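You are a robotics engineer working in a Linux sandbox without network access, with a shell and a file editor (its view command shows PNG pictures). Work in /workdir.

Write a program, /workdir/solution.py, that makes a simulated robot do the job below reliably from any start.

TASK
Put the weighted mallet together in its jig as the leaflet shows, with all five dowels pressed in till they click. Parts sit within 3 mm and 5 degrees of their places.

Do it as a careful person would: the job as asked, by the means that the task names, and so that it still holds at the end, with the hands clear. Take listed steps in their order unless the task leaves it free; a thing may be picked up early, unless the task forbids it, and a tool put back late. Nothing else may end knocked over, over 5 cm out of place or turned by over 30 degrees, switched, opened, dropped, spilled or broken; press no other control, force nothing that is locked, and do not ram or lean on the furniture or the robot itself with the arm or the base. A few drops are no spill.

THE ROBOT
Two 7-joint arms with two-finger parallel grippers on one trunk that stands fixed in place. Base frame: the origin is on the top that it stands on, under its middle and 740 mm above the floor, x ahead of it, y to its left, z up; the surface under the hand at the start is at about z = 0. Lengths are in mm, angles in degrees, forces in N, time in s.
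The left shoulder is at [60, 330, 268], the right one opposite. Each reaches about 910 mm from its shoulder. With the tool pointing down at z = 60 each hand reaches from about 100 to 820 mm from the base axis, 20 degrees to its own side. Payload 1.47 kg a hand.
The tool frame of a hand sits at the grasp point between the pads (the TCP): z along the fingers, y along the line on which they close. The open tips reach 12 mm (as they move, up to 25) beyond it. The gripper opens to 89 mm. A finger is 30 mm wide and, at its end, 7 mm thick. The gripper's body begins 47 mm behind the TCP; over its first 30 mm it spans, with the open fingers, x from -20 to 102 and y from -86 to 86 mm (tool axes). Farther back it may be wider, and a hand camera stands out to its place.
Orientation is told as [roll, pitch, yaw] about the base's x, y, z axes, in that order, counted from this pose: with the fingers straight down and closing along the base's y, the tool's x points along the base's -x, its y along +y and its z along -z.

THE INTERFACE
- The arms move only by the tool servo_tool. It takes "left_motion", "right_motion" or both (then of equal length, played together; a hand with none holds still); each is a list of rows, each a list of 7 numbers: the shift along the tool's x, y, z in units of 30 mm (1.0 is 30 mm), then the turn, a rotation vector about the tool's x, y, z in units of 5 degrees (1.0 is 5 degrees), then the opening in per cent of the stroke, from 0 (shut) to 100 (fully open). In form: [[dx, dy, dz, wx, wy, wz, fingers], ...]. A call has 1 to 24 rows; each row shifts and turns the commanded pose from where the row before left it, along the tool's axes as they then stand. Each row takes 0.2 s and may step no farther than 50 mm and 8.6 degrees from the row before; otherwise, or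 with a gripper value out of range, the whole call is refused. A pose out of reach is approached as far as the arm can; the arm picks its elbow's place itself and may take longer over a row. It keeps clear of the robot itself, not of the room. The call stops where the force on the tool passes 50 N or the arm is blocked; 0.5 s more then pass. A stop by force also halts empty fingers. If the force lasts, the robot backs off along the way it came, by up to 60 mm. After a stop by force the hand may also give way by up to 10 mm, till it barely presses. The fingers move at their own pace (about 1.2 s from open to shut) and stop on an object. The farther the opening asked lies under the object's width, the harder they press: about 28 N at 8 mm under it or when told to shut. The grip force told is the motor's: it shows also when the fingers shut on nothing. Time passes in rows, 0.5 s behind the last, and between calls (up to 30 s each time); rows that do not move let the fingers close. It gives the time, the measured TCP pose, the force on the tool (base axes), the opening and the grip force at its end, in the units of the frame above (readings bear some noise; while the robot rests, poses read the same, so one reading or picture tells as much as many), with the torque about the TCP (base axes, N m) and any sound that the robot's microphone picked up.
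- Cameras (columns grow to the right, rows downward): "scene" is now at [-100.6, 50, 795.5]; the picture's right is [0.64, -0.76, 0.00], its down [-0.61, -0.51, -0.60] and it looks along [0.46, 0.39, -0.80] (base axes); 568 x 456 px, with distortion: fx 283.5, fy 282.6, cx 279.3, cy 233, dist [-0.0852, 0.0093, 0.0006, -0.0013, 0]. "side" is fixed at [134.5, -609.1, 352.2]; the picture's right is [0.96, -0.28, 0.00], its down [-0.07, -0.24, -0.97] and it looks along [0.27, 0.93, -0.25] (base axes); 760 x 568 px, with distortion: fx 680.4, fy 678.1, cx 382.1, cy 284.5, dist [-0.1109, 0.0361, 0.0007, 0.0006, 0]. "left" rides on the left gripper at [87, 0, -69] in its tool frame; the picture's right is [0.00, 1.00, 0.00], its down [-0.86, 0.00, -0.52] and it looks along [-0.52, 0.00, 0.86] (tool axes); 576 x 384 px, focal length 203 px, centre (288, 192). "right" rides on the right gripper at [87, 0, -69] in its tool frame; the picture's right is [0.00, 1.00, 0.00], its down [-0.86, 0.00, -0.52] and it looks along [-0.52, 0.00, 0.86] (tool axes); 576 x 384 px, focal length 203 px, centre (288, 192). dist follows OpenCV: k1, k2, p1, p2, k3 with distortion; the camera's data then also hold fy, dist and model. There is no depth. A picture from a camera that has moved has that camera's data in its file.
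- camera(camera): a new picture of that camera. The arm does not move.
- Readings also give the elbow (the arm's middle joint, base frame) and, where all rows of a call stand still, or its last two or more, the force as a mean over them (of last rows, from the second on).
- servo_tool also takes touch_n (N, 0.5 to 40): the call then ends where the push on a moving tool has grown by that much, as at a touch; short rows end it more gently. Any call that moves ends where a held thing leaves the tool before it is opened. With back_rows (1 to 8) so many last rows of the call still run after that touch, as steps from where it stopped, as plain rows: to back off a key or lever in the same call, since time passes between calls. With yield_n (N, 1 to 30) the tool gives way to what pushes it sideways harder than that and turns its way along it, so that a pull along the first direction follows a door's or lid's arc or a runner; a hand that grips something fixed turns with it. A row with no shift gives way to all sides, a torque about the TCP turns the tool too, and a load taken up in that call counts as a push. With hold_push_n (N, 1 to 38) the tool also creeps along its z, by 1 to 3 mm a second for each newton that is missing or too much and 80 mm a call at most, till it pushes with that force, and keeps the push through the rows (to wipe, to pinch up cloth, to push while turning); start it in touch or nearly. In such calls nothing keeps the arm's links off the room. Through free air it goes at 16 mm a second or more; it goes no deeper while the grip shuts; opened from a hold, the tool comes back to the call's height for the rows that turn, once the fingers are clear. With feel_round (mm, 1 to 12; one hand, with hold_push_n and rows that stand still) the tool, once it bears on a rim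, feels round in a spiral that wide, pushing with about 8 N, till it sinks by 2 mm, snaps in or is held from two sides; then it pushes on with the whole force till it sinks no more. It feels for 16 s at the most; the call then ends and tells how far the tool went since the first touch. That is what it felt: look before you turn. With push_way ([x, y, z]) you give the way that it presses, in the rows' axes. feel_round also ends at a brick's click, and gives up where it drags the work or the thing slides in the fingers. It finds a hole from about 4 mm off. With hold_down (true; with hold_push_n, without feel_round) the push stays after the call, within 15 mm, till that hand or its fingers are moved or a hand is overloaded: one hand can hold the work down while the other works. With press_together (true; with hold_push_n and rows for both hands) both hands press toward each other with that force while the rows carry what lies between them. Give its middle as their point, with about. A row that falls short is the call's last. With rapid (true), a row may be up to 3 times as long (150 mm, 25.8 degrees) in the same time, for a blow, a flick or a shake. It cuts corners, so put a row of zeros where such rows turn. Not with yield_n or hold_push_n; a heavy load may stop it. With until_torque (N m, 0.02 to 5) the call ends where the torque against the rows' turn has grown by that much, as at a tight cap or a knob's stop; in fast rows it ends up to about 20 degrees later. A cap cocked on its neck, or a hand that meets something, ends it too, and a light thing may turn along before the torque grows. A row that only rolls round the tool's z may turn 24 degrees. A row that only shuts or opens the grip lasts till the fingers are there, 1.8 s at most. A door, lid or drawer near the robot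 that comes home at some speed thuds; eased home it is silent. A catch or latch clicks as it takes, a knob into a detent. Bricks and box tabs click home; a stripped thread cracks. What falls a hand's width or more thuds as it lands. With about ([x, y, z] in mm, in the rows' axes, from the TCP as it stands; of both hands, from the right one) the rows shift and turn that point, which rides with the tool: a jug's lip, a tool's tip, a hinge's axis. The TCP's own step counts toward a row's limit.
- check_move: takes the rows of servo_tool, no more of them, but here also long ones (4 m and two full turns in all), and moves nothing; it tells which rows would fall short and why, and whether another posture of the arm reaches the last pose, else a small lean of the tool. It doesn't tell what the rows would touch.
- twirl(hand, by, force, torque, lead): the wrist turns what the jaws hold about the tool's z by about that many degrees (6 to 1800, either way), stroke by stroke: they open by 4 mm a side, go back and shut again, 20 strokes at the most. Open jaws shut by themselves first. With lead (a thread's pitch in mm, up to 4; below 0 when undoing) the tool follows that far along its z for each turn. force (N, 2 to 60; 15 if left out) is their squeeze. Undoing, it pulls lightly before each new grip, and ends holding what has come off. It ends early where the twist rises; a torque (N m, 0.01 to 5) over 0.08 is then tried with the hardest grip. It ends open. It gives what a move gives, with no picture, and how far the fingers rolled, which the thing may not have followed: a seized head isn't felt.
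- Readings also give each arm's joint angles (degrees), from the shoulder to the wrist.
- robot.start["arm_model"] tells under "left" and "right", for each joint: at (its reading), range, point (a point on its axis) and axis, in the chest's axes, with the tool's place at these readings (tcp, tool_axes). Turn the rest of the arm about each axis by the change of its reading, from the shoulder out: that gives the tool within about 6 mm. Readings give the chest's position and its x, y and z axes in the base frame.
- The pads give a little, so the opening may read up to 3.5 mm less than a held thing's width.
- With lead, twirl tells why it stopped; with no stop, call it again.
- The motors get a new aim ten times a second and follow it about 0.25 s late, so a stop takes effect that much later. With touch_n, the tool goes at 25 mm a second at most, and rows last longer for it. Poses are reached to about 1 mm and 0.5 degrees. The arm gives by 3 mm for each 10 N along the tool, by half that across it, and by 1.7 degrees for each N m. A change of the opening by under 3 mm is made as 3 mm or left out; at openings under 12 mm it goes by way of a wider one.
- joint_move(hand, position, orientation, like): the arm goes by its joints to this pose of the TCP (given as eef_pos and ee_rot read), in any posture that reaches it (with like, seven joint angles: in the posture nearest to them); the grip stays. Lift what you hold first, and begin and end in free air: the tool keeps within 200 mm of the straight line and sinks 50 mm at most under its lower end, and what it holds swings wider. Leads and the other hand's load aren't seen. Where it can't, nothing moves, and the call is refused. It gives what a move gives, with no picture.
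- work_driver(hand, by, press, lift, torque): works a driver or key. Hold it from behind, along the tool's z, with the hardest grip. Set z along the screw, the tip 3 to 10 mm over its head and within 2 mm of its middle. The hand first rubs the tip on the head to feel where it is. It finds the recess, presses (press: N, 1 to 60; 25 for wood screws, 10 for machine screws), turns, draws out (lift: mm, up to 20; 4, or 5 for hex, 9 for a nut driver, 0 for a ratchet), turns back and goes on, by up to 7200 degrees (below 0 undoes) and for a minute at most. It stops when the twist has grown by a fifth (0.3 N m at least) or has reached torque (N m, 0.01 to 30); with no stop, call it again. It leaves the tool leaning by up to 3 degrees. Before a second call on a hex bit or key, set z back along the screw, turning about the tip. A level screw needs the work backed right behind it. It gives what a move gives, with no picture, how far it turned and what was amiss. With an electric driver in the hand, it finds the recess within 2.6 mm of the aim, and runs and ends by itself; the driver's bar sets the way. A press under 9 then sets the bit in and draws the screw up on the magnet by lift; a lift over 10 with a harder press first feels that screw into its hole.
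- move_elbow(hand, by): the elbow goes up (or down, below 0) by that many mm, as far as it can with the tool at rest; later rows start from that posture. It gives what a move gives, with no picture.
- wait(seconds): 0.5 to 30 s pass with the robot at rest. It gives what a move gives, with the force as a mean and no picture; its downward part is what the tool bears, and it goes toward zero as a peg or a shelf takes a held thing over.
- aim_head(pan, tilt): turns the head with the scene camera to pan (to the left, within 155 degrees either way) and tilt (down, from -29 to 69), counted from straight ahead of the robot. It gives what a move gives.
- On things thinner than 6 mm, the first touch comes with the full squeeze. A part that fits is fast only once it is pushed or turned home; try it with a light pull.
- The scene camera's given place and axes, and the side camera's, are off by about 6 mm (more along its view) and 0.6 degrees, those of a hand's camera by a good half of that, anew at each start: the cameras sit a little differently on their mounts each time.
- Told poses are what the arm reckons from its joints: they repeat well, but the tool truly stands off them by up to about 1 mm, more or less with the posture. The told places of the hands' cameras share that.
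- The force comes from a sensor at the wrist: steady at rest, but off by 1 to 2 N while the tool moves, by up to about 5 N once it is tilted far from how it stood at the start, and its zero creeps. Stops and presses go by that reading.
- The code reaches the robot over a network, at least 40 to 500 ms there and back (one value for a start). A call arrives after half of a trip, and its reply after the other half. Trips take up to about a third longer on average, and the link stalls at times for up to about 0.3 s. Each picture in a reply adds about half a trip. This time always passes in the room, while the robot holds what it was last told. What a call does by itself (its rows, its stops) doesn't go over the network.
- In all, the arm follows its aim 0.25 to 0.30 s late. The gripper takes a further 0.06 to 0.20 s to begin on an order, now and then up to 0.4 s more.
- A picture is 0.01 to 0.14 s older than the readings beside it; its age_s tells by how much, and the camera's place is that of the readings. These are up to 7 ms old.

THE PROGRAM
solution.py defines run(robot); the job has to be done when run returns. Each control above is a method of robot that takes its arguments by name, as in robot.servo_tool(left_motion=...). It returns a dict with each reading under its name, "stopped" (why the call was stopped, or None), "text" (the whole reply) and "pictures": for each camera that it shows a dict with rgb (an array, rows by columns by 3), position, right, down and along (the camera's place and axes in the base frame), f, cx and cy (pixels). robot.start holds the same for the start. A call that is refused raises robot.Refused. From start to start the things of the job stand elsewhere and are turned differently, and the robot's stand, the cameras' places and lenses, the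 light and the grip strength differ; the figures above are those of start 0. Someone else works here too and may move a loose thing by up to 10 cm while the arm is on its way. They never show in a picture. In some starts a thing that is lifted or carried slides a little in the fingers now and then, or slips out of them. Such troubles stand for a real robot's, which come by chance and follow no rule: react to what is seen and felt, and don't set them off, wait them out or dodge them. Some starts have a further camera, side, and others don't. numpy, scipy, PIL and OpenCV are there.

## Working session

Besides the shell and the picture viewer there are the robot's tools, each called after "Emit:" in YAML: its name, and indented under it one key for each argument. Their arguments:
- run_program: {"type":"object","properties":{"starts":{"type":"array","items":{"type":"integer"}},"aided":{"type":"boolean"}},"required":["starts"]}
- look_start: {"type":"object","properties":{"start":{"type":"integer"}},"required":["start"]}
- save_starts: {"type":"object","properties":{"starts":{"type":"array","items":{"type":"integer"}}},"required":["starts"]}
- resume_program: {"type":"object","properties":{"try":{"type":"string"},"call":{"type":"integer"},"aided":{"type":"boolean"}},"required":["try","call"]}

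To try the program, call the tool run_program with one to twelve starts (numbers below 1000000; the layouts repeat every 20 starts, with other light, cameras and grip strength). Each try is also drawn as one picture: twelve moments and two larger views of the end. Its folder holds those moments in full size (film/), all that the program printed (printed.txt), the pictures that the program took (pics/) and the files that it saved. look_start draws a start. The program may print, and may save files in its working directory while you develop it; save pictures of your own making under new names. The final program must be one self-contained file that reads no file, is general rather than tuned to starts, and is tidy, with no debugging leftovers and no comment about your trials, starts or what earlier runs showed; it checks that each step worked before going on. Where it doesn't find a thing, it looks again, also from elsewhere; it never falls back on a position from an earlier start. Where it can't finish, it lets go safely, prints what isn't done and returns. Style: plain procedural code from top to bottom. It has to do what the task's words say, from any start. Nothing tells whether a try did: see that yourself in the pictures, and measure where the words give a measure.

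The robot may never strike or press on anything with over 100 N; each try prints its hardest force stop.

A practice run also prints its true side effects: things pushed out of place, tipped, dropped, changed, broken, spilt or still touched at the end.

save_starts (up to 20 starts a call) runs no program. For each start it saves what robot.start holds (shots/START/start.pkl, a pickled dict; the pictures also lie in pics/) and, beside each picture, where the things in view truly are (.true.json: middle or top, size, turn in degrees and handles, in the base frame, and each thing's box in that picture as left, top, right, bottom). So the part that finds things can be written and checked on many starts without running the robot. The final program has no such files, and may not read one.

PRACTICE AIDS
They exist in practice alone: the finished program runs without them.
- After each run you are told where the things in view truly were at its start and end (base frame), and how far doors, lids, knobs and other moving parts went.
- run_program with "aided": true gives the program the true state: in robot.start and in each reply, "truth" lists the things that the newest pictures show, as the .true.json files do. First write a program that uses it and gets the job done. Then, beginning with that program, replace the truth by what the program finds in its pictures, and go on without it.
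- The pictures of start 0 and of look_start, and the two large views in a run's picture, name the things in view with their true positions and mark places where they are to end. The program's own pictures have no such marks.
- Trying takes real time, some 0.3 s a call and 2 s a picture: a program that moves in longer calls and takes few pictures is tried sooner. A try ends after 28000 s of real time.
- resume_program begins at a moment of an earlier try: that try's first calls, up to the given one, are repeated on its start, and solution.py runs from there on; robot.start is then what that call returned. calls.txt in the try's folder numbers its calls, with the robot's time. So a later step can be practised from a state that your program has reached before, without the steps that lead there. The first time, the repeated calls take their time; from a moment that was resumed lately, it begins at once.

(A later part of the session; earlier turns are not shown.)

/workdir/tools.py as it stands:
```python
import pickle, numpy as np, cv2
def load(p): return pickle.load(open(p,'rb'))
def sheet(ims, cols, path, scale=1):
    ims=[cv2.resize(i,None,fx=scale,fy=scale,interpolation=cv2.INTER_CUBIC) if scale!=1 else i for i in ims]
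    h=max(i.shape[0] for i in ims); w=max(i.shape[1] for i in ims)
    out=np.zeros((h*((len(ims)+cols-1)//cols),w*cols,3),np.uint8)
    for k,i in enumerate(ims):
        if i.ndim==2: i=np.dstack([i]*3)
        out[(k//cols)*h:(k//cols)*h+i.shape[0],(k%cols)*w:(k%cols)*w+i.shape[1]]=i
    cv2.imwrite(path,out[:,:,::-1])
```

View /workdir/v/a.png

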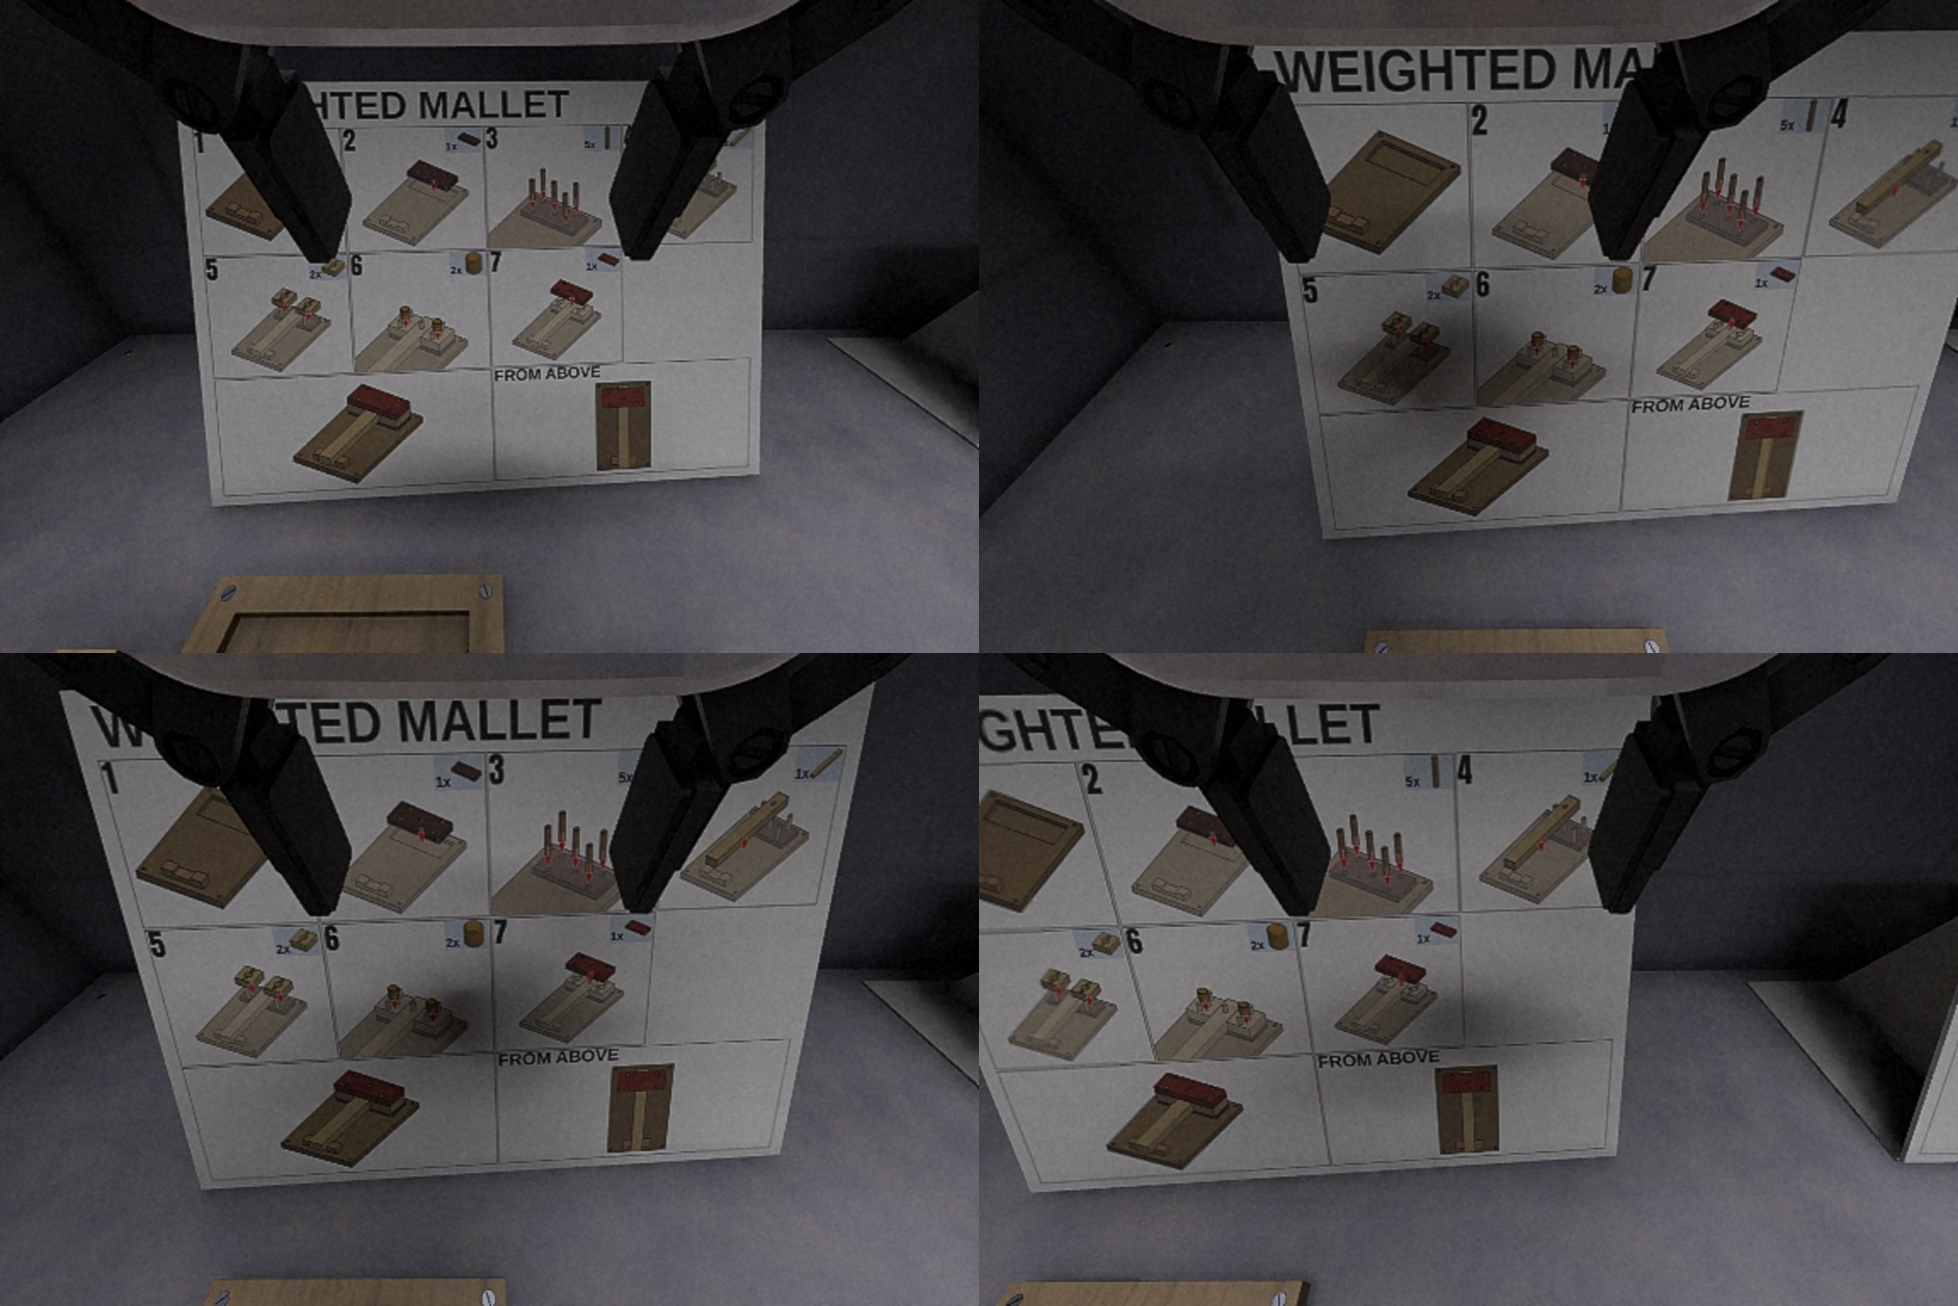

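View /workdir/v/b.png

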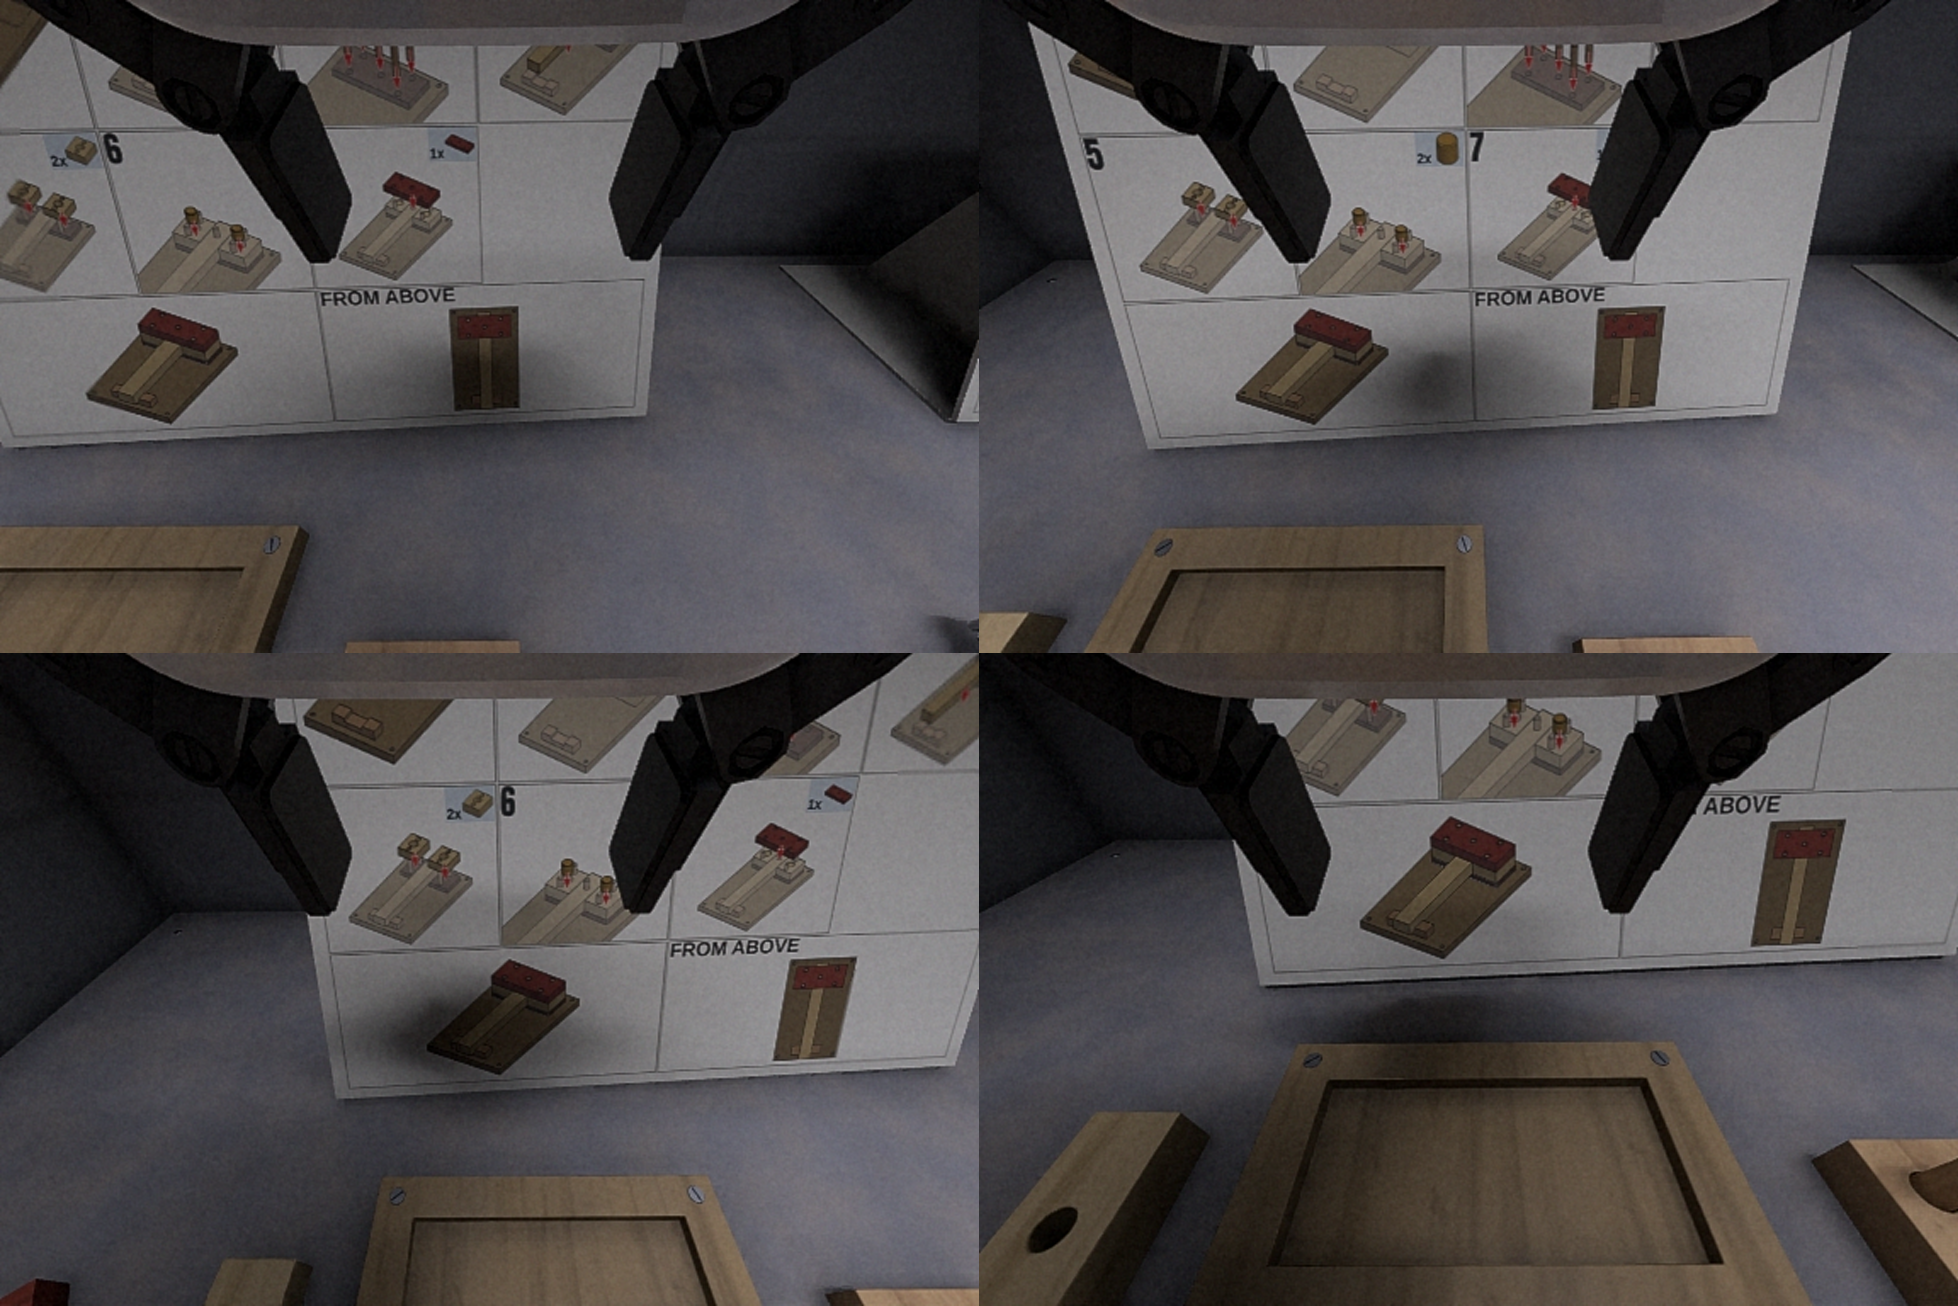

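```bash
cd /workdir; python -c "
from tools import *
d='runs/002_start1/'
sheet([load(d+n+'.pkl')['pic']['rgb'][::-1,::-1] for n in ['c0','c1','c2','c3']],2,'v/a.png',1.7)
sheet([load(d+n+'.pkl')['pic']['rgb'][::-1,::-1] for n in ['c4','c5','c6','c7','c8','c9']],2,'v/b.png',1.6)
"
```

```text
(no output)
```

View /workdir/v/a.png

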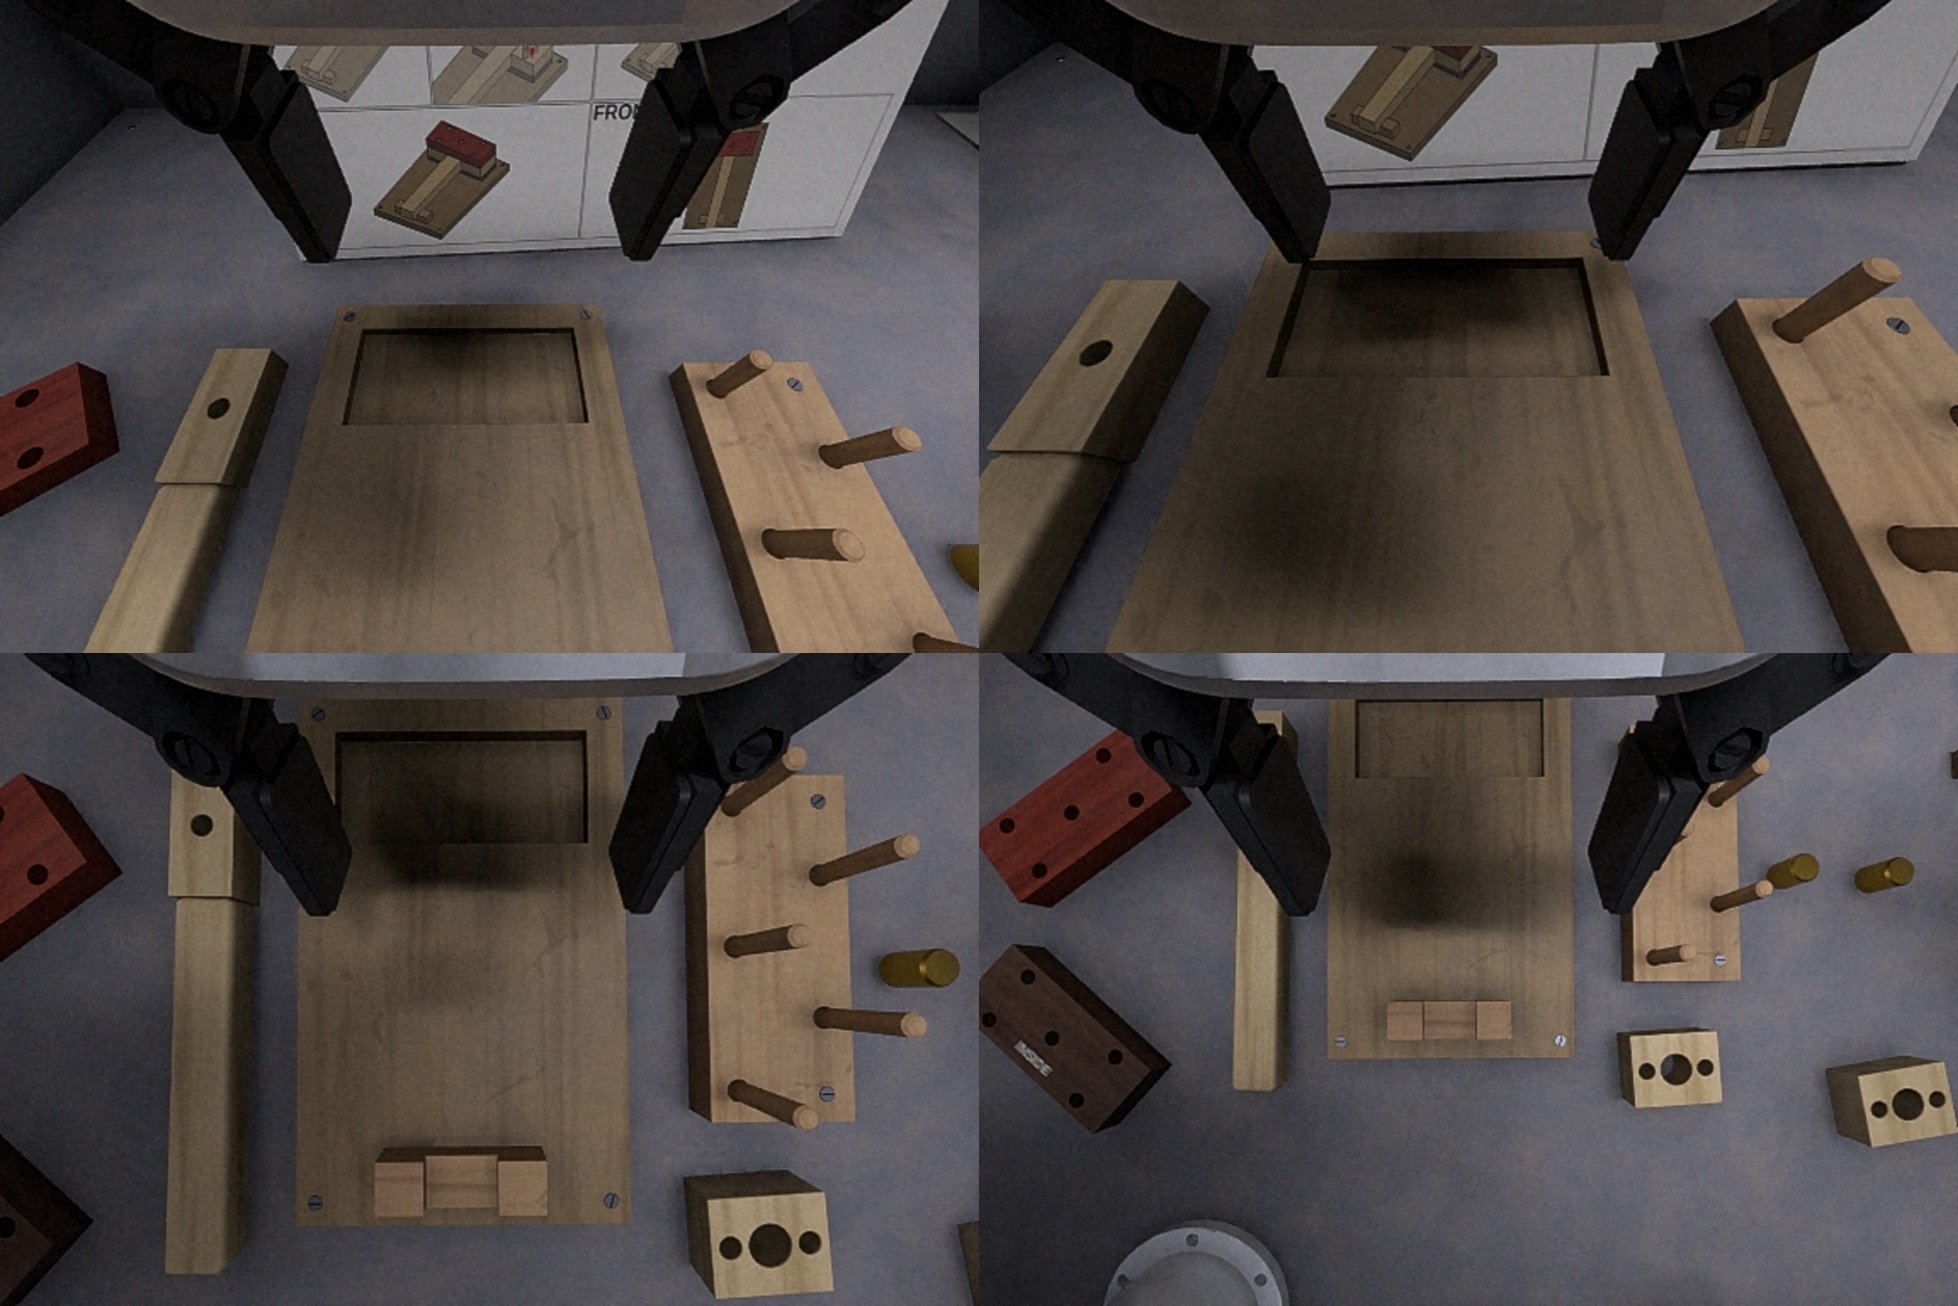

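View /workdir/v/b.png

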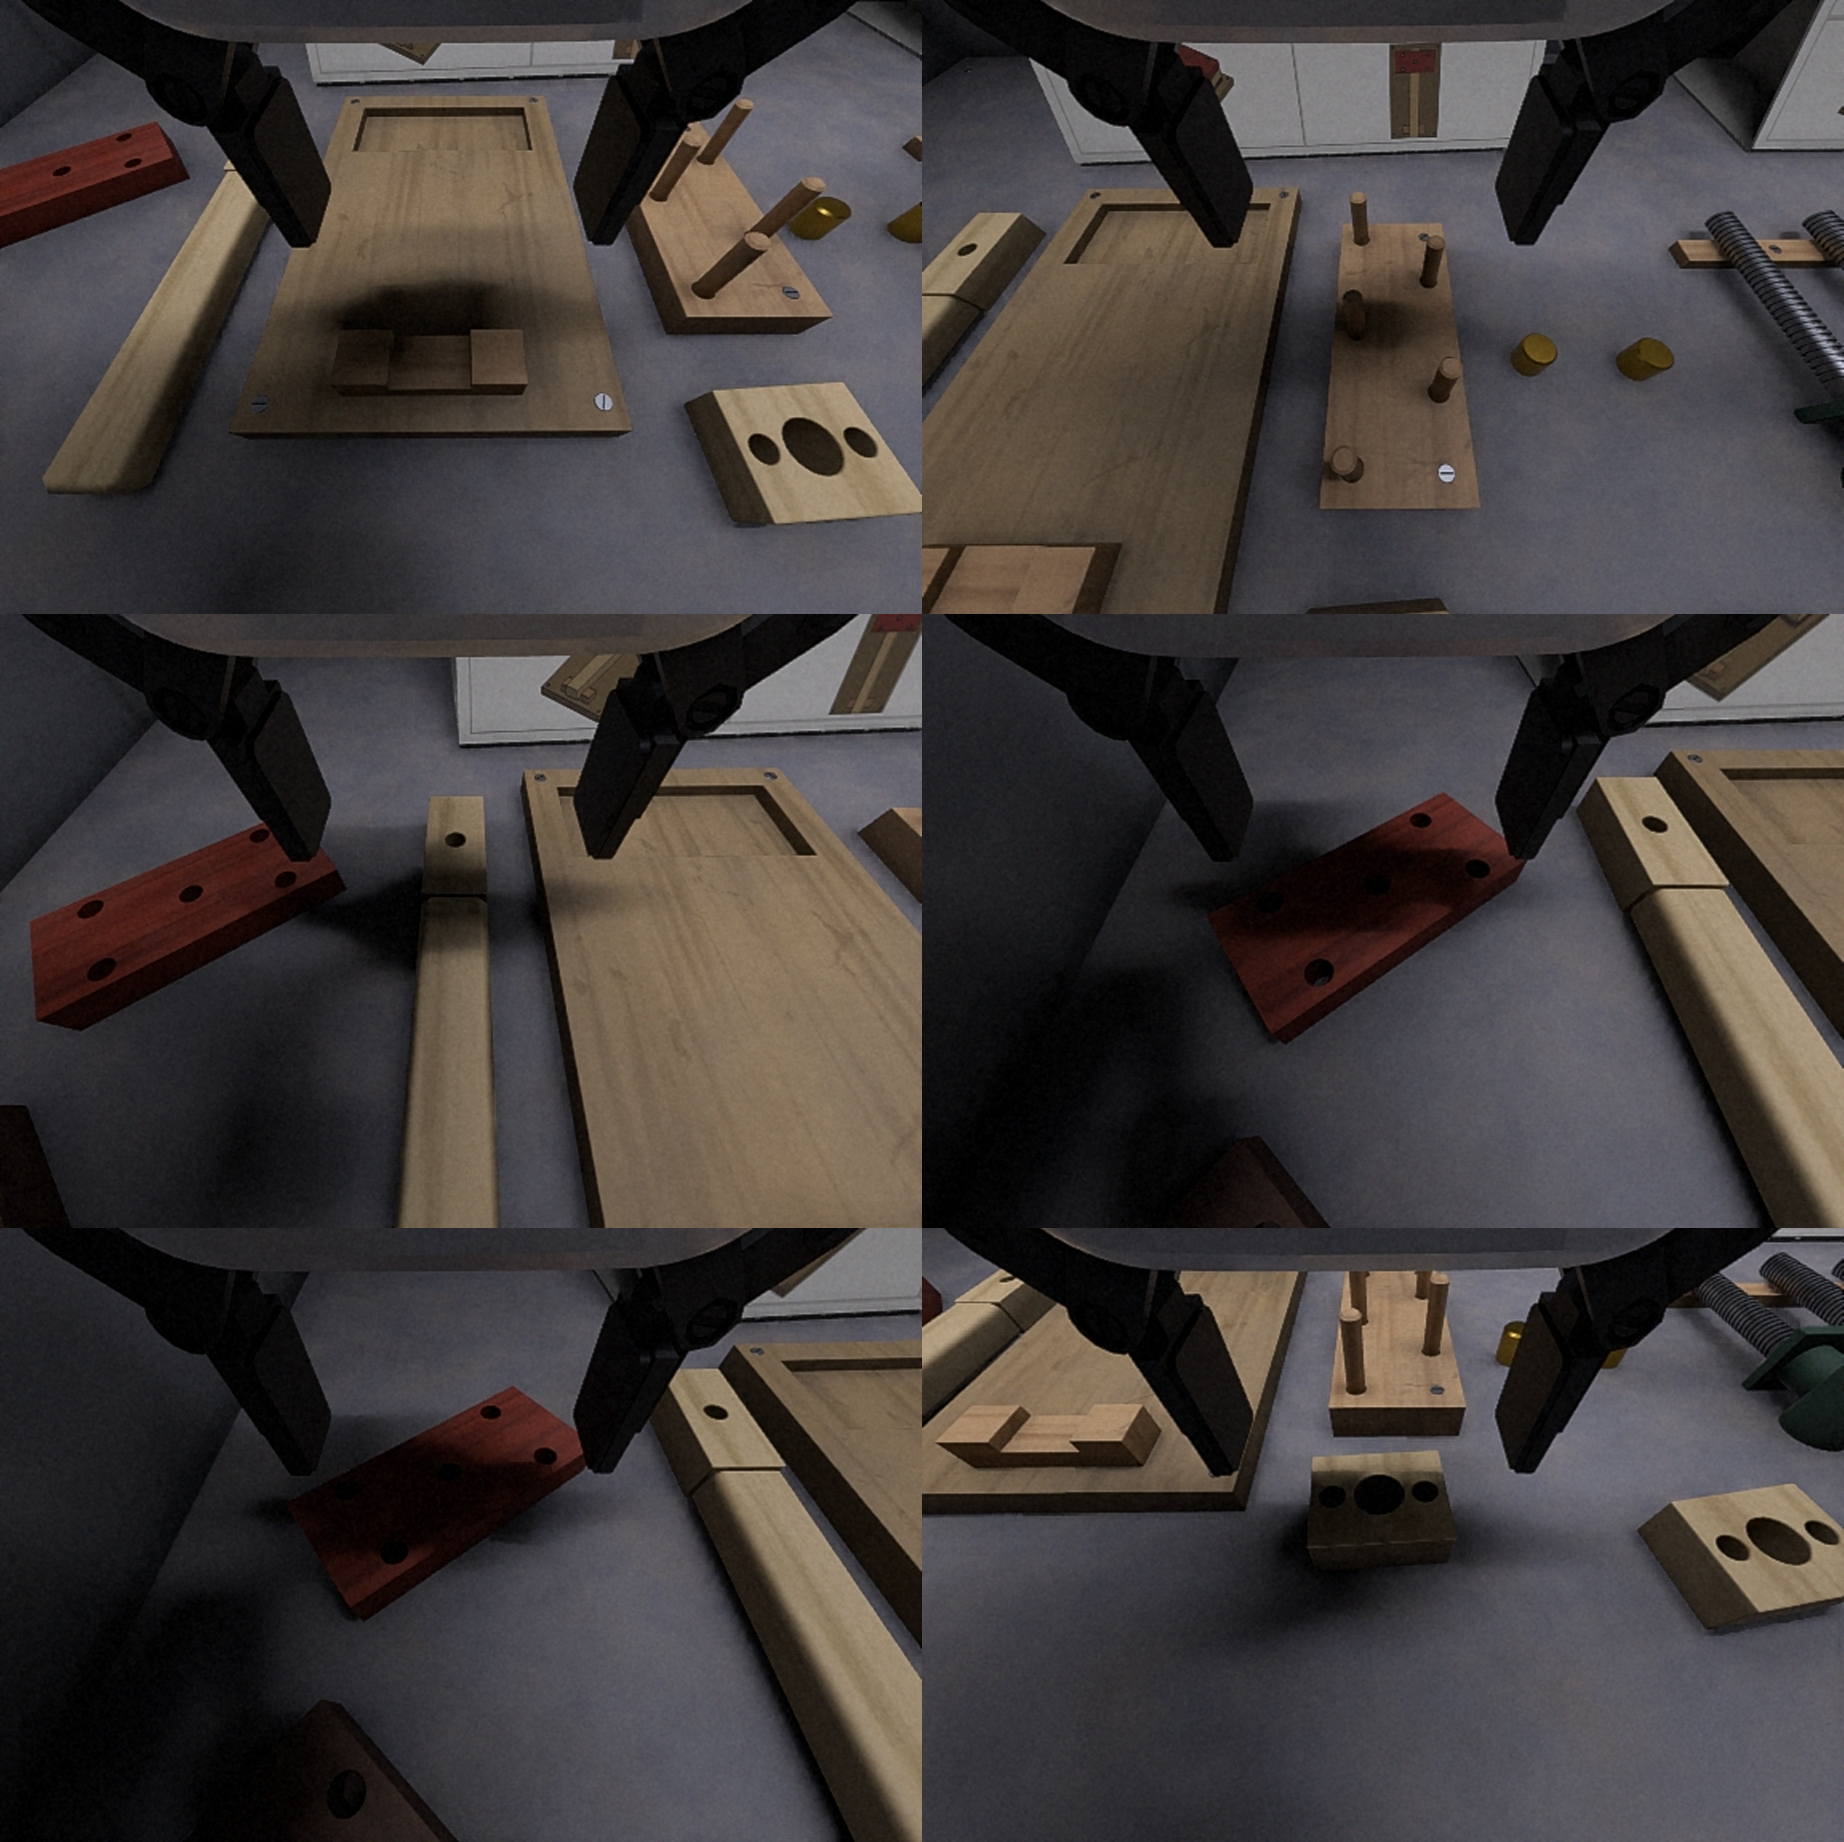

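```bash
cd /workdir; cat > kin0.py <<'EOF'
from tools import *
from scipy.spatial.transform import Rotation as Rot
np.set_printoptions(precision=2,suppress=True,linewidth=200)
def fk(m,q,chest=np.array([0,0,268.])):
    R=np.eye(3);t=np.zeros(3);pts=[];ax=[]
    for i in range(7):
        a=np.array(m['axis'][i]);a/=np.linalg.norm(a);p=np.array(m['point'][i])
        pts.append(R@p+t+chest);ax.append(R@a)
        Ri=Rot.from_rotvec(a*np.radians(q[i]-m['at'][i])).as_matrix()
        t=t+R@(p-Ri@p);R=R@Ri
    return R@np.array(m['tcp'])+t+chest,R@np.array(m['tool_axes']).T,np.array(pts),np.array(ax)
if __name__=='__main__':
  for s in (0,1,15):
    d=load(f'shots/{s}/start.pkl')
    for h in ('left','right'):
        m=d['arm_model'][h]
        p,R,pts,ax=fk(m,[0,0,0,180,0,0,0])
        print(s,h,p,R.ravel());print(np.hstack([pts,ax]))
  m=load('shots/1/start.pkl')['arm_model']['left']
  for q in ([69.1, -13.4, -85.3, 150.1, -24.6, 33.5, -175.3],[60.2, -13.5, -76.6, 152.8, -25.3, 33.2, -175.4],[56.1, -17.9, -70.8, 153.9, -30.7, 36.4, -169.4],[86.8, 0.0, -24.6, 149.0, -0.2, 30.8, -117.8]):
    p,R,pts,ax=fk(m,q);print(p,pts[3],ax[3],pts[4])
EOF
python kin0.py
```

```text
0 left [266.   330.01 -28.36] [ 1.  0.  0.  0. -1. -0.  0.  0. -1.]
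[[ 60.   330.   268.     0.     0.    -1.  ]
 [ 60.   330.   268.    -0.     1.     0.  ]
 [ 59.97 329.97 560.99   0.    -0.    -1.  ]
 [112.46 329.99 561.04  -0.     1.     0.  ]
 [190.   330.   218.46  -0.     0.     1.  ]
 [190.   330.   218.46  -0.     1.    -0.  ]
 [265.98 330.   121.44  -0.     0.     1.  ]]
0 right [ 265.96 -329.9   -28.24] [ 1. -0.  0. -0. -1.  0.  0. -0. -1.]
[[  60.   -330.    268.      0.      0.      1.  ]
 [  60.   -330.    268.      0.      1.      0.  ]
 [  60.02 -329.97  561.07    0.      0.      1.  ]
 [ 112.5  -329.96  561.05    0.      1.     -0.  ]
 [ 189.99 -329.96  218.59    0.      0.     -1.  ]
 [ 189.99 -329.96  218.59    0.      1.      0.  ]
 [ 266.   -329.96  121.56    0.      0.     -1.  ]]
1 left [266.04 330.06 -28.3 ] [ 1.  0. -0.  0. -1.  0. -0. -0. -1.]
[[ 60.   330.   268.     0.     0.    -1.  ]
 [ 60.   330.   268.     0.     1.     0.  ]
 [ 60.01 329.97 561.04  -0.     0.    -1.  ]
 [112.55 329.97 560.99   0.     1.    -0.  ]
 [190.01 330.   218.51   0.    -0.     1.  ]
 [190.01 330.   218.51  -0.     1.     0.  ]
 [266.04 330.06 121.5    0.    -0.     1.  ]]
1 right [ 265.97 -330.07  -28.28] [ 1. -0.  0. -0. -1.  0.  0. -0. -1.]
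[[  60.   -330.    268.      0.      0.      1.  ]
 [  60.   -330.    268.      0.      1.      0.  ]
 [  60.01 -329.96  561.05   -0.     -0.      1.  ]
 [ 112.46 -330.    561.02    0.      1.     -0.  ]
 [ 190.07 -330.06  218.53    0.     -0.     -1.  ]
 [ 190.07 -330.06  218.53    0.      1.     -0.  ]
 [ 266.04 -330.03  121.52    0.      0.     -1.  ]]
15 left [266.07 330.   -28.19] [ 1. -0.  0. -0. -1.  0.  0. -0. -1.]
[[ 60.   330.   268.     0.     0.    -1.  ]
 [ 60.   330.   268.     0.     1.     0.  ]
 [ 59.94 329.95 560.99   0.     0.    -1.  ]
 [112.47 329.89 561.02   0.     1.     0.  ]
 [190.06 329.94 218.58  -0.    -0.     1.  ]
 [190.06 329.94 218.58   0.     1.     0.  ]
 [266.1  329.97 121.61  -0.    -0.     1.  ]]
15 right [ 265.99 -330.06  -28.22] [ 1. -0.  0. -0. -1. -0.  0. -0. -1.]
[[  60.   -330.    268.      0.      0.      1.  ]
 [  60.   -330.    268.      0.      1.      0.  ]
 [  59.97 -330.05  561.02   -0.     -0.      1.  ]
 [ 112.43 -329.97  561.04   -0.      1.      0.  ]
 [ 189.95 -330.01  218.52    0.      0.     -1.  ]
 [ 189.95 -330.01  218.52    0.      1.      0.  ]
 [ 265.97 -330.01  121.58    0.     -0.     -1.  ]]
[411.56 412.48  60.52] [ 86.16 408.18 554.02] [-0.27  0.93 -0.23] [335.77 419.16 307.3 ]
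[397.32 408.92  58.94] [ 76.22 404.45 555.74] [-0.27  0.94 -0.23] [323.02 414.86 306.19]
[390.9  395.28  66.71] [ 60.1  418.75 552.12] [-0.23  0.93 -0.29] [318.07 407.81 314.15]
[233.83   0.85  60.79] [ 84.47 283.52 560.99] [0.88 0.47 0.  ] [197.73  68.76 307.33]
```

```bash
cd /workdir; cat >> tools.py <<'EOF'
def project(pic,P):
    d=P-np.array(pic['position']);z=d@np.array(pic['along'])
    z=np.where(z>1,z,np.nan)
    x=d@np.array(pic['right'])/z;y=d@np.array(pic['down'])/z
    if 'dist' in pic:
        k1,k2,p1,p2,k3=pic['dist'];r2=x*x+y*y;k=1+k1*r2+k2*r2*r2+k3*r2**3
        x,y=x*k+2*p1*x*y+p2*(r2+2*x*x),y*k+p1*(r2+2*y*y)+2*p2*x*y
    return np.stack([pic['f']*x+pic['cx'],pic.get('fy',pic['f'])*y+pic['cy']],-1)
def ortho(pic,x0,x1,y0,y1,z,res):
    xs=np.arange(x1,x0,-res);ys=np.arange(y1,y0,-res)
    X,Y=np.meshgrid(xs,ys,indexing='ij')
    uv=np.nan_to_num(project(pic,np.dstack([X,Y,np.full_like(X,z,dtype=float)])),nan=-10).astype(np.float32)
    return cv2.remap(pic['rgb'],uv[...,0],uv[...,1],cv2.INTER_CUBIC)
def gam(im,g=0.6): return (255*(im/255.)**g).astype(np.uint8)
EOF
python -c "
from tools import *
import json
ims=[]
for s in (0,1,2,3,5,6,14,18,19):
    d=load(f'shots/{s}/start.pkl')
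    t=json.load(open(f'shots/{s}/pics/000_scene.true.json'))['things']
    ds=np.array([th['centre'] for th in t if th['name']=='dowel']);print(s,len(ds))
    x0=(ds[:,0].max()+ds[:,0].min())/2;y0=ds[:,1].max()
    im=gam(ortho(d['pictures']['left'],x0-400,x0+400,y0-300,y0+700,0,1.6),0.5).copy()
    for k in range(-300,701,100): cv2.line(im,(int((700-k)/1.6),0),(int((700-k)/1.6),12),(255,255,0),1); cv2.putText(im,str(k),(int((700-k)/1.6)-10,25),0,0.4,(255,255,0))
    cv2.putText(im,str(s),(10,60),0,1,(255,255,0))
    ims.append(im)
sheet(ims,3,'v/a.png')
"
```

```text
0 5
1 5
2 5
3 5
5 5
6 5
14 5
18 5
19 5
```

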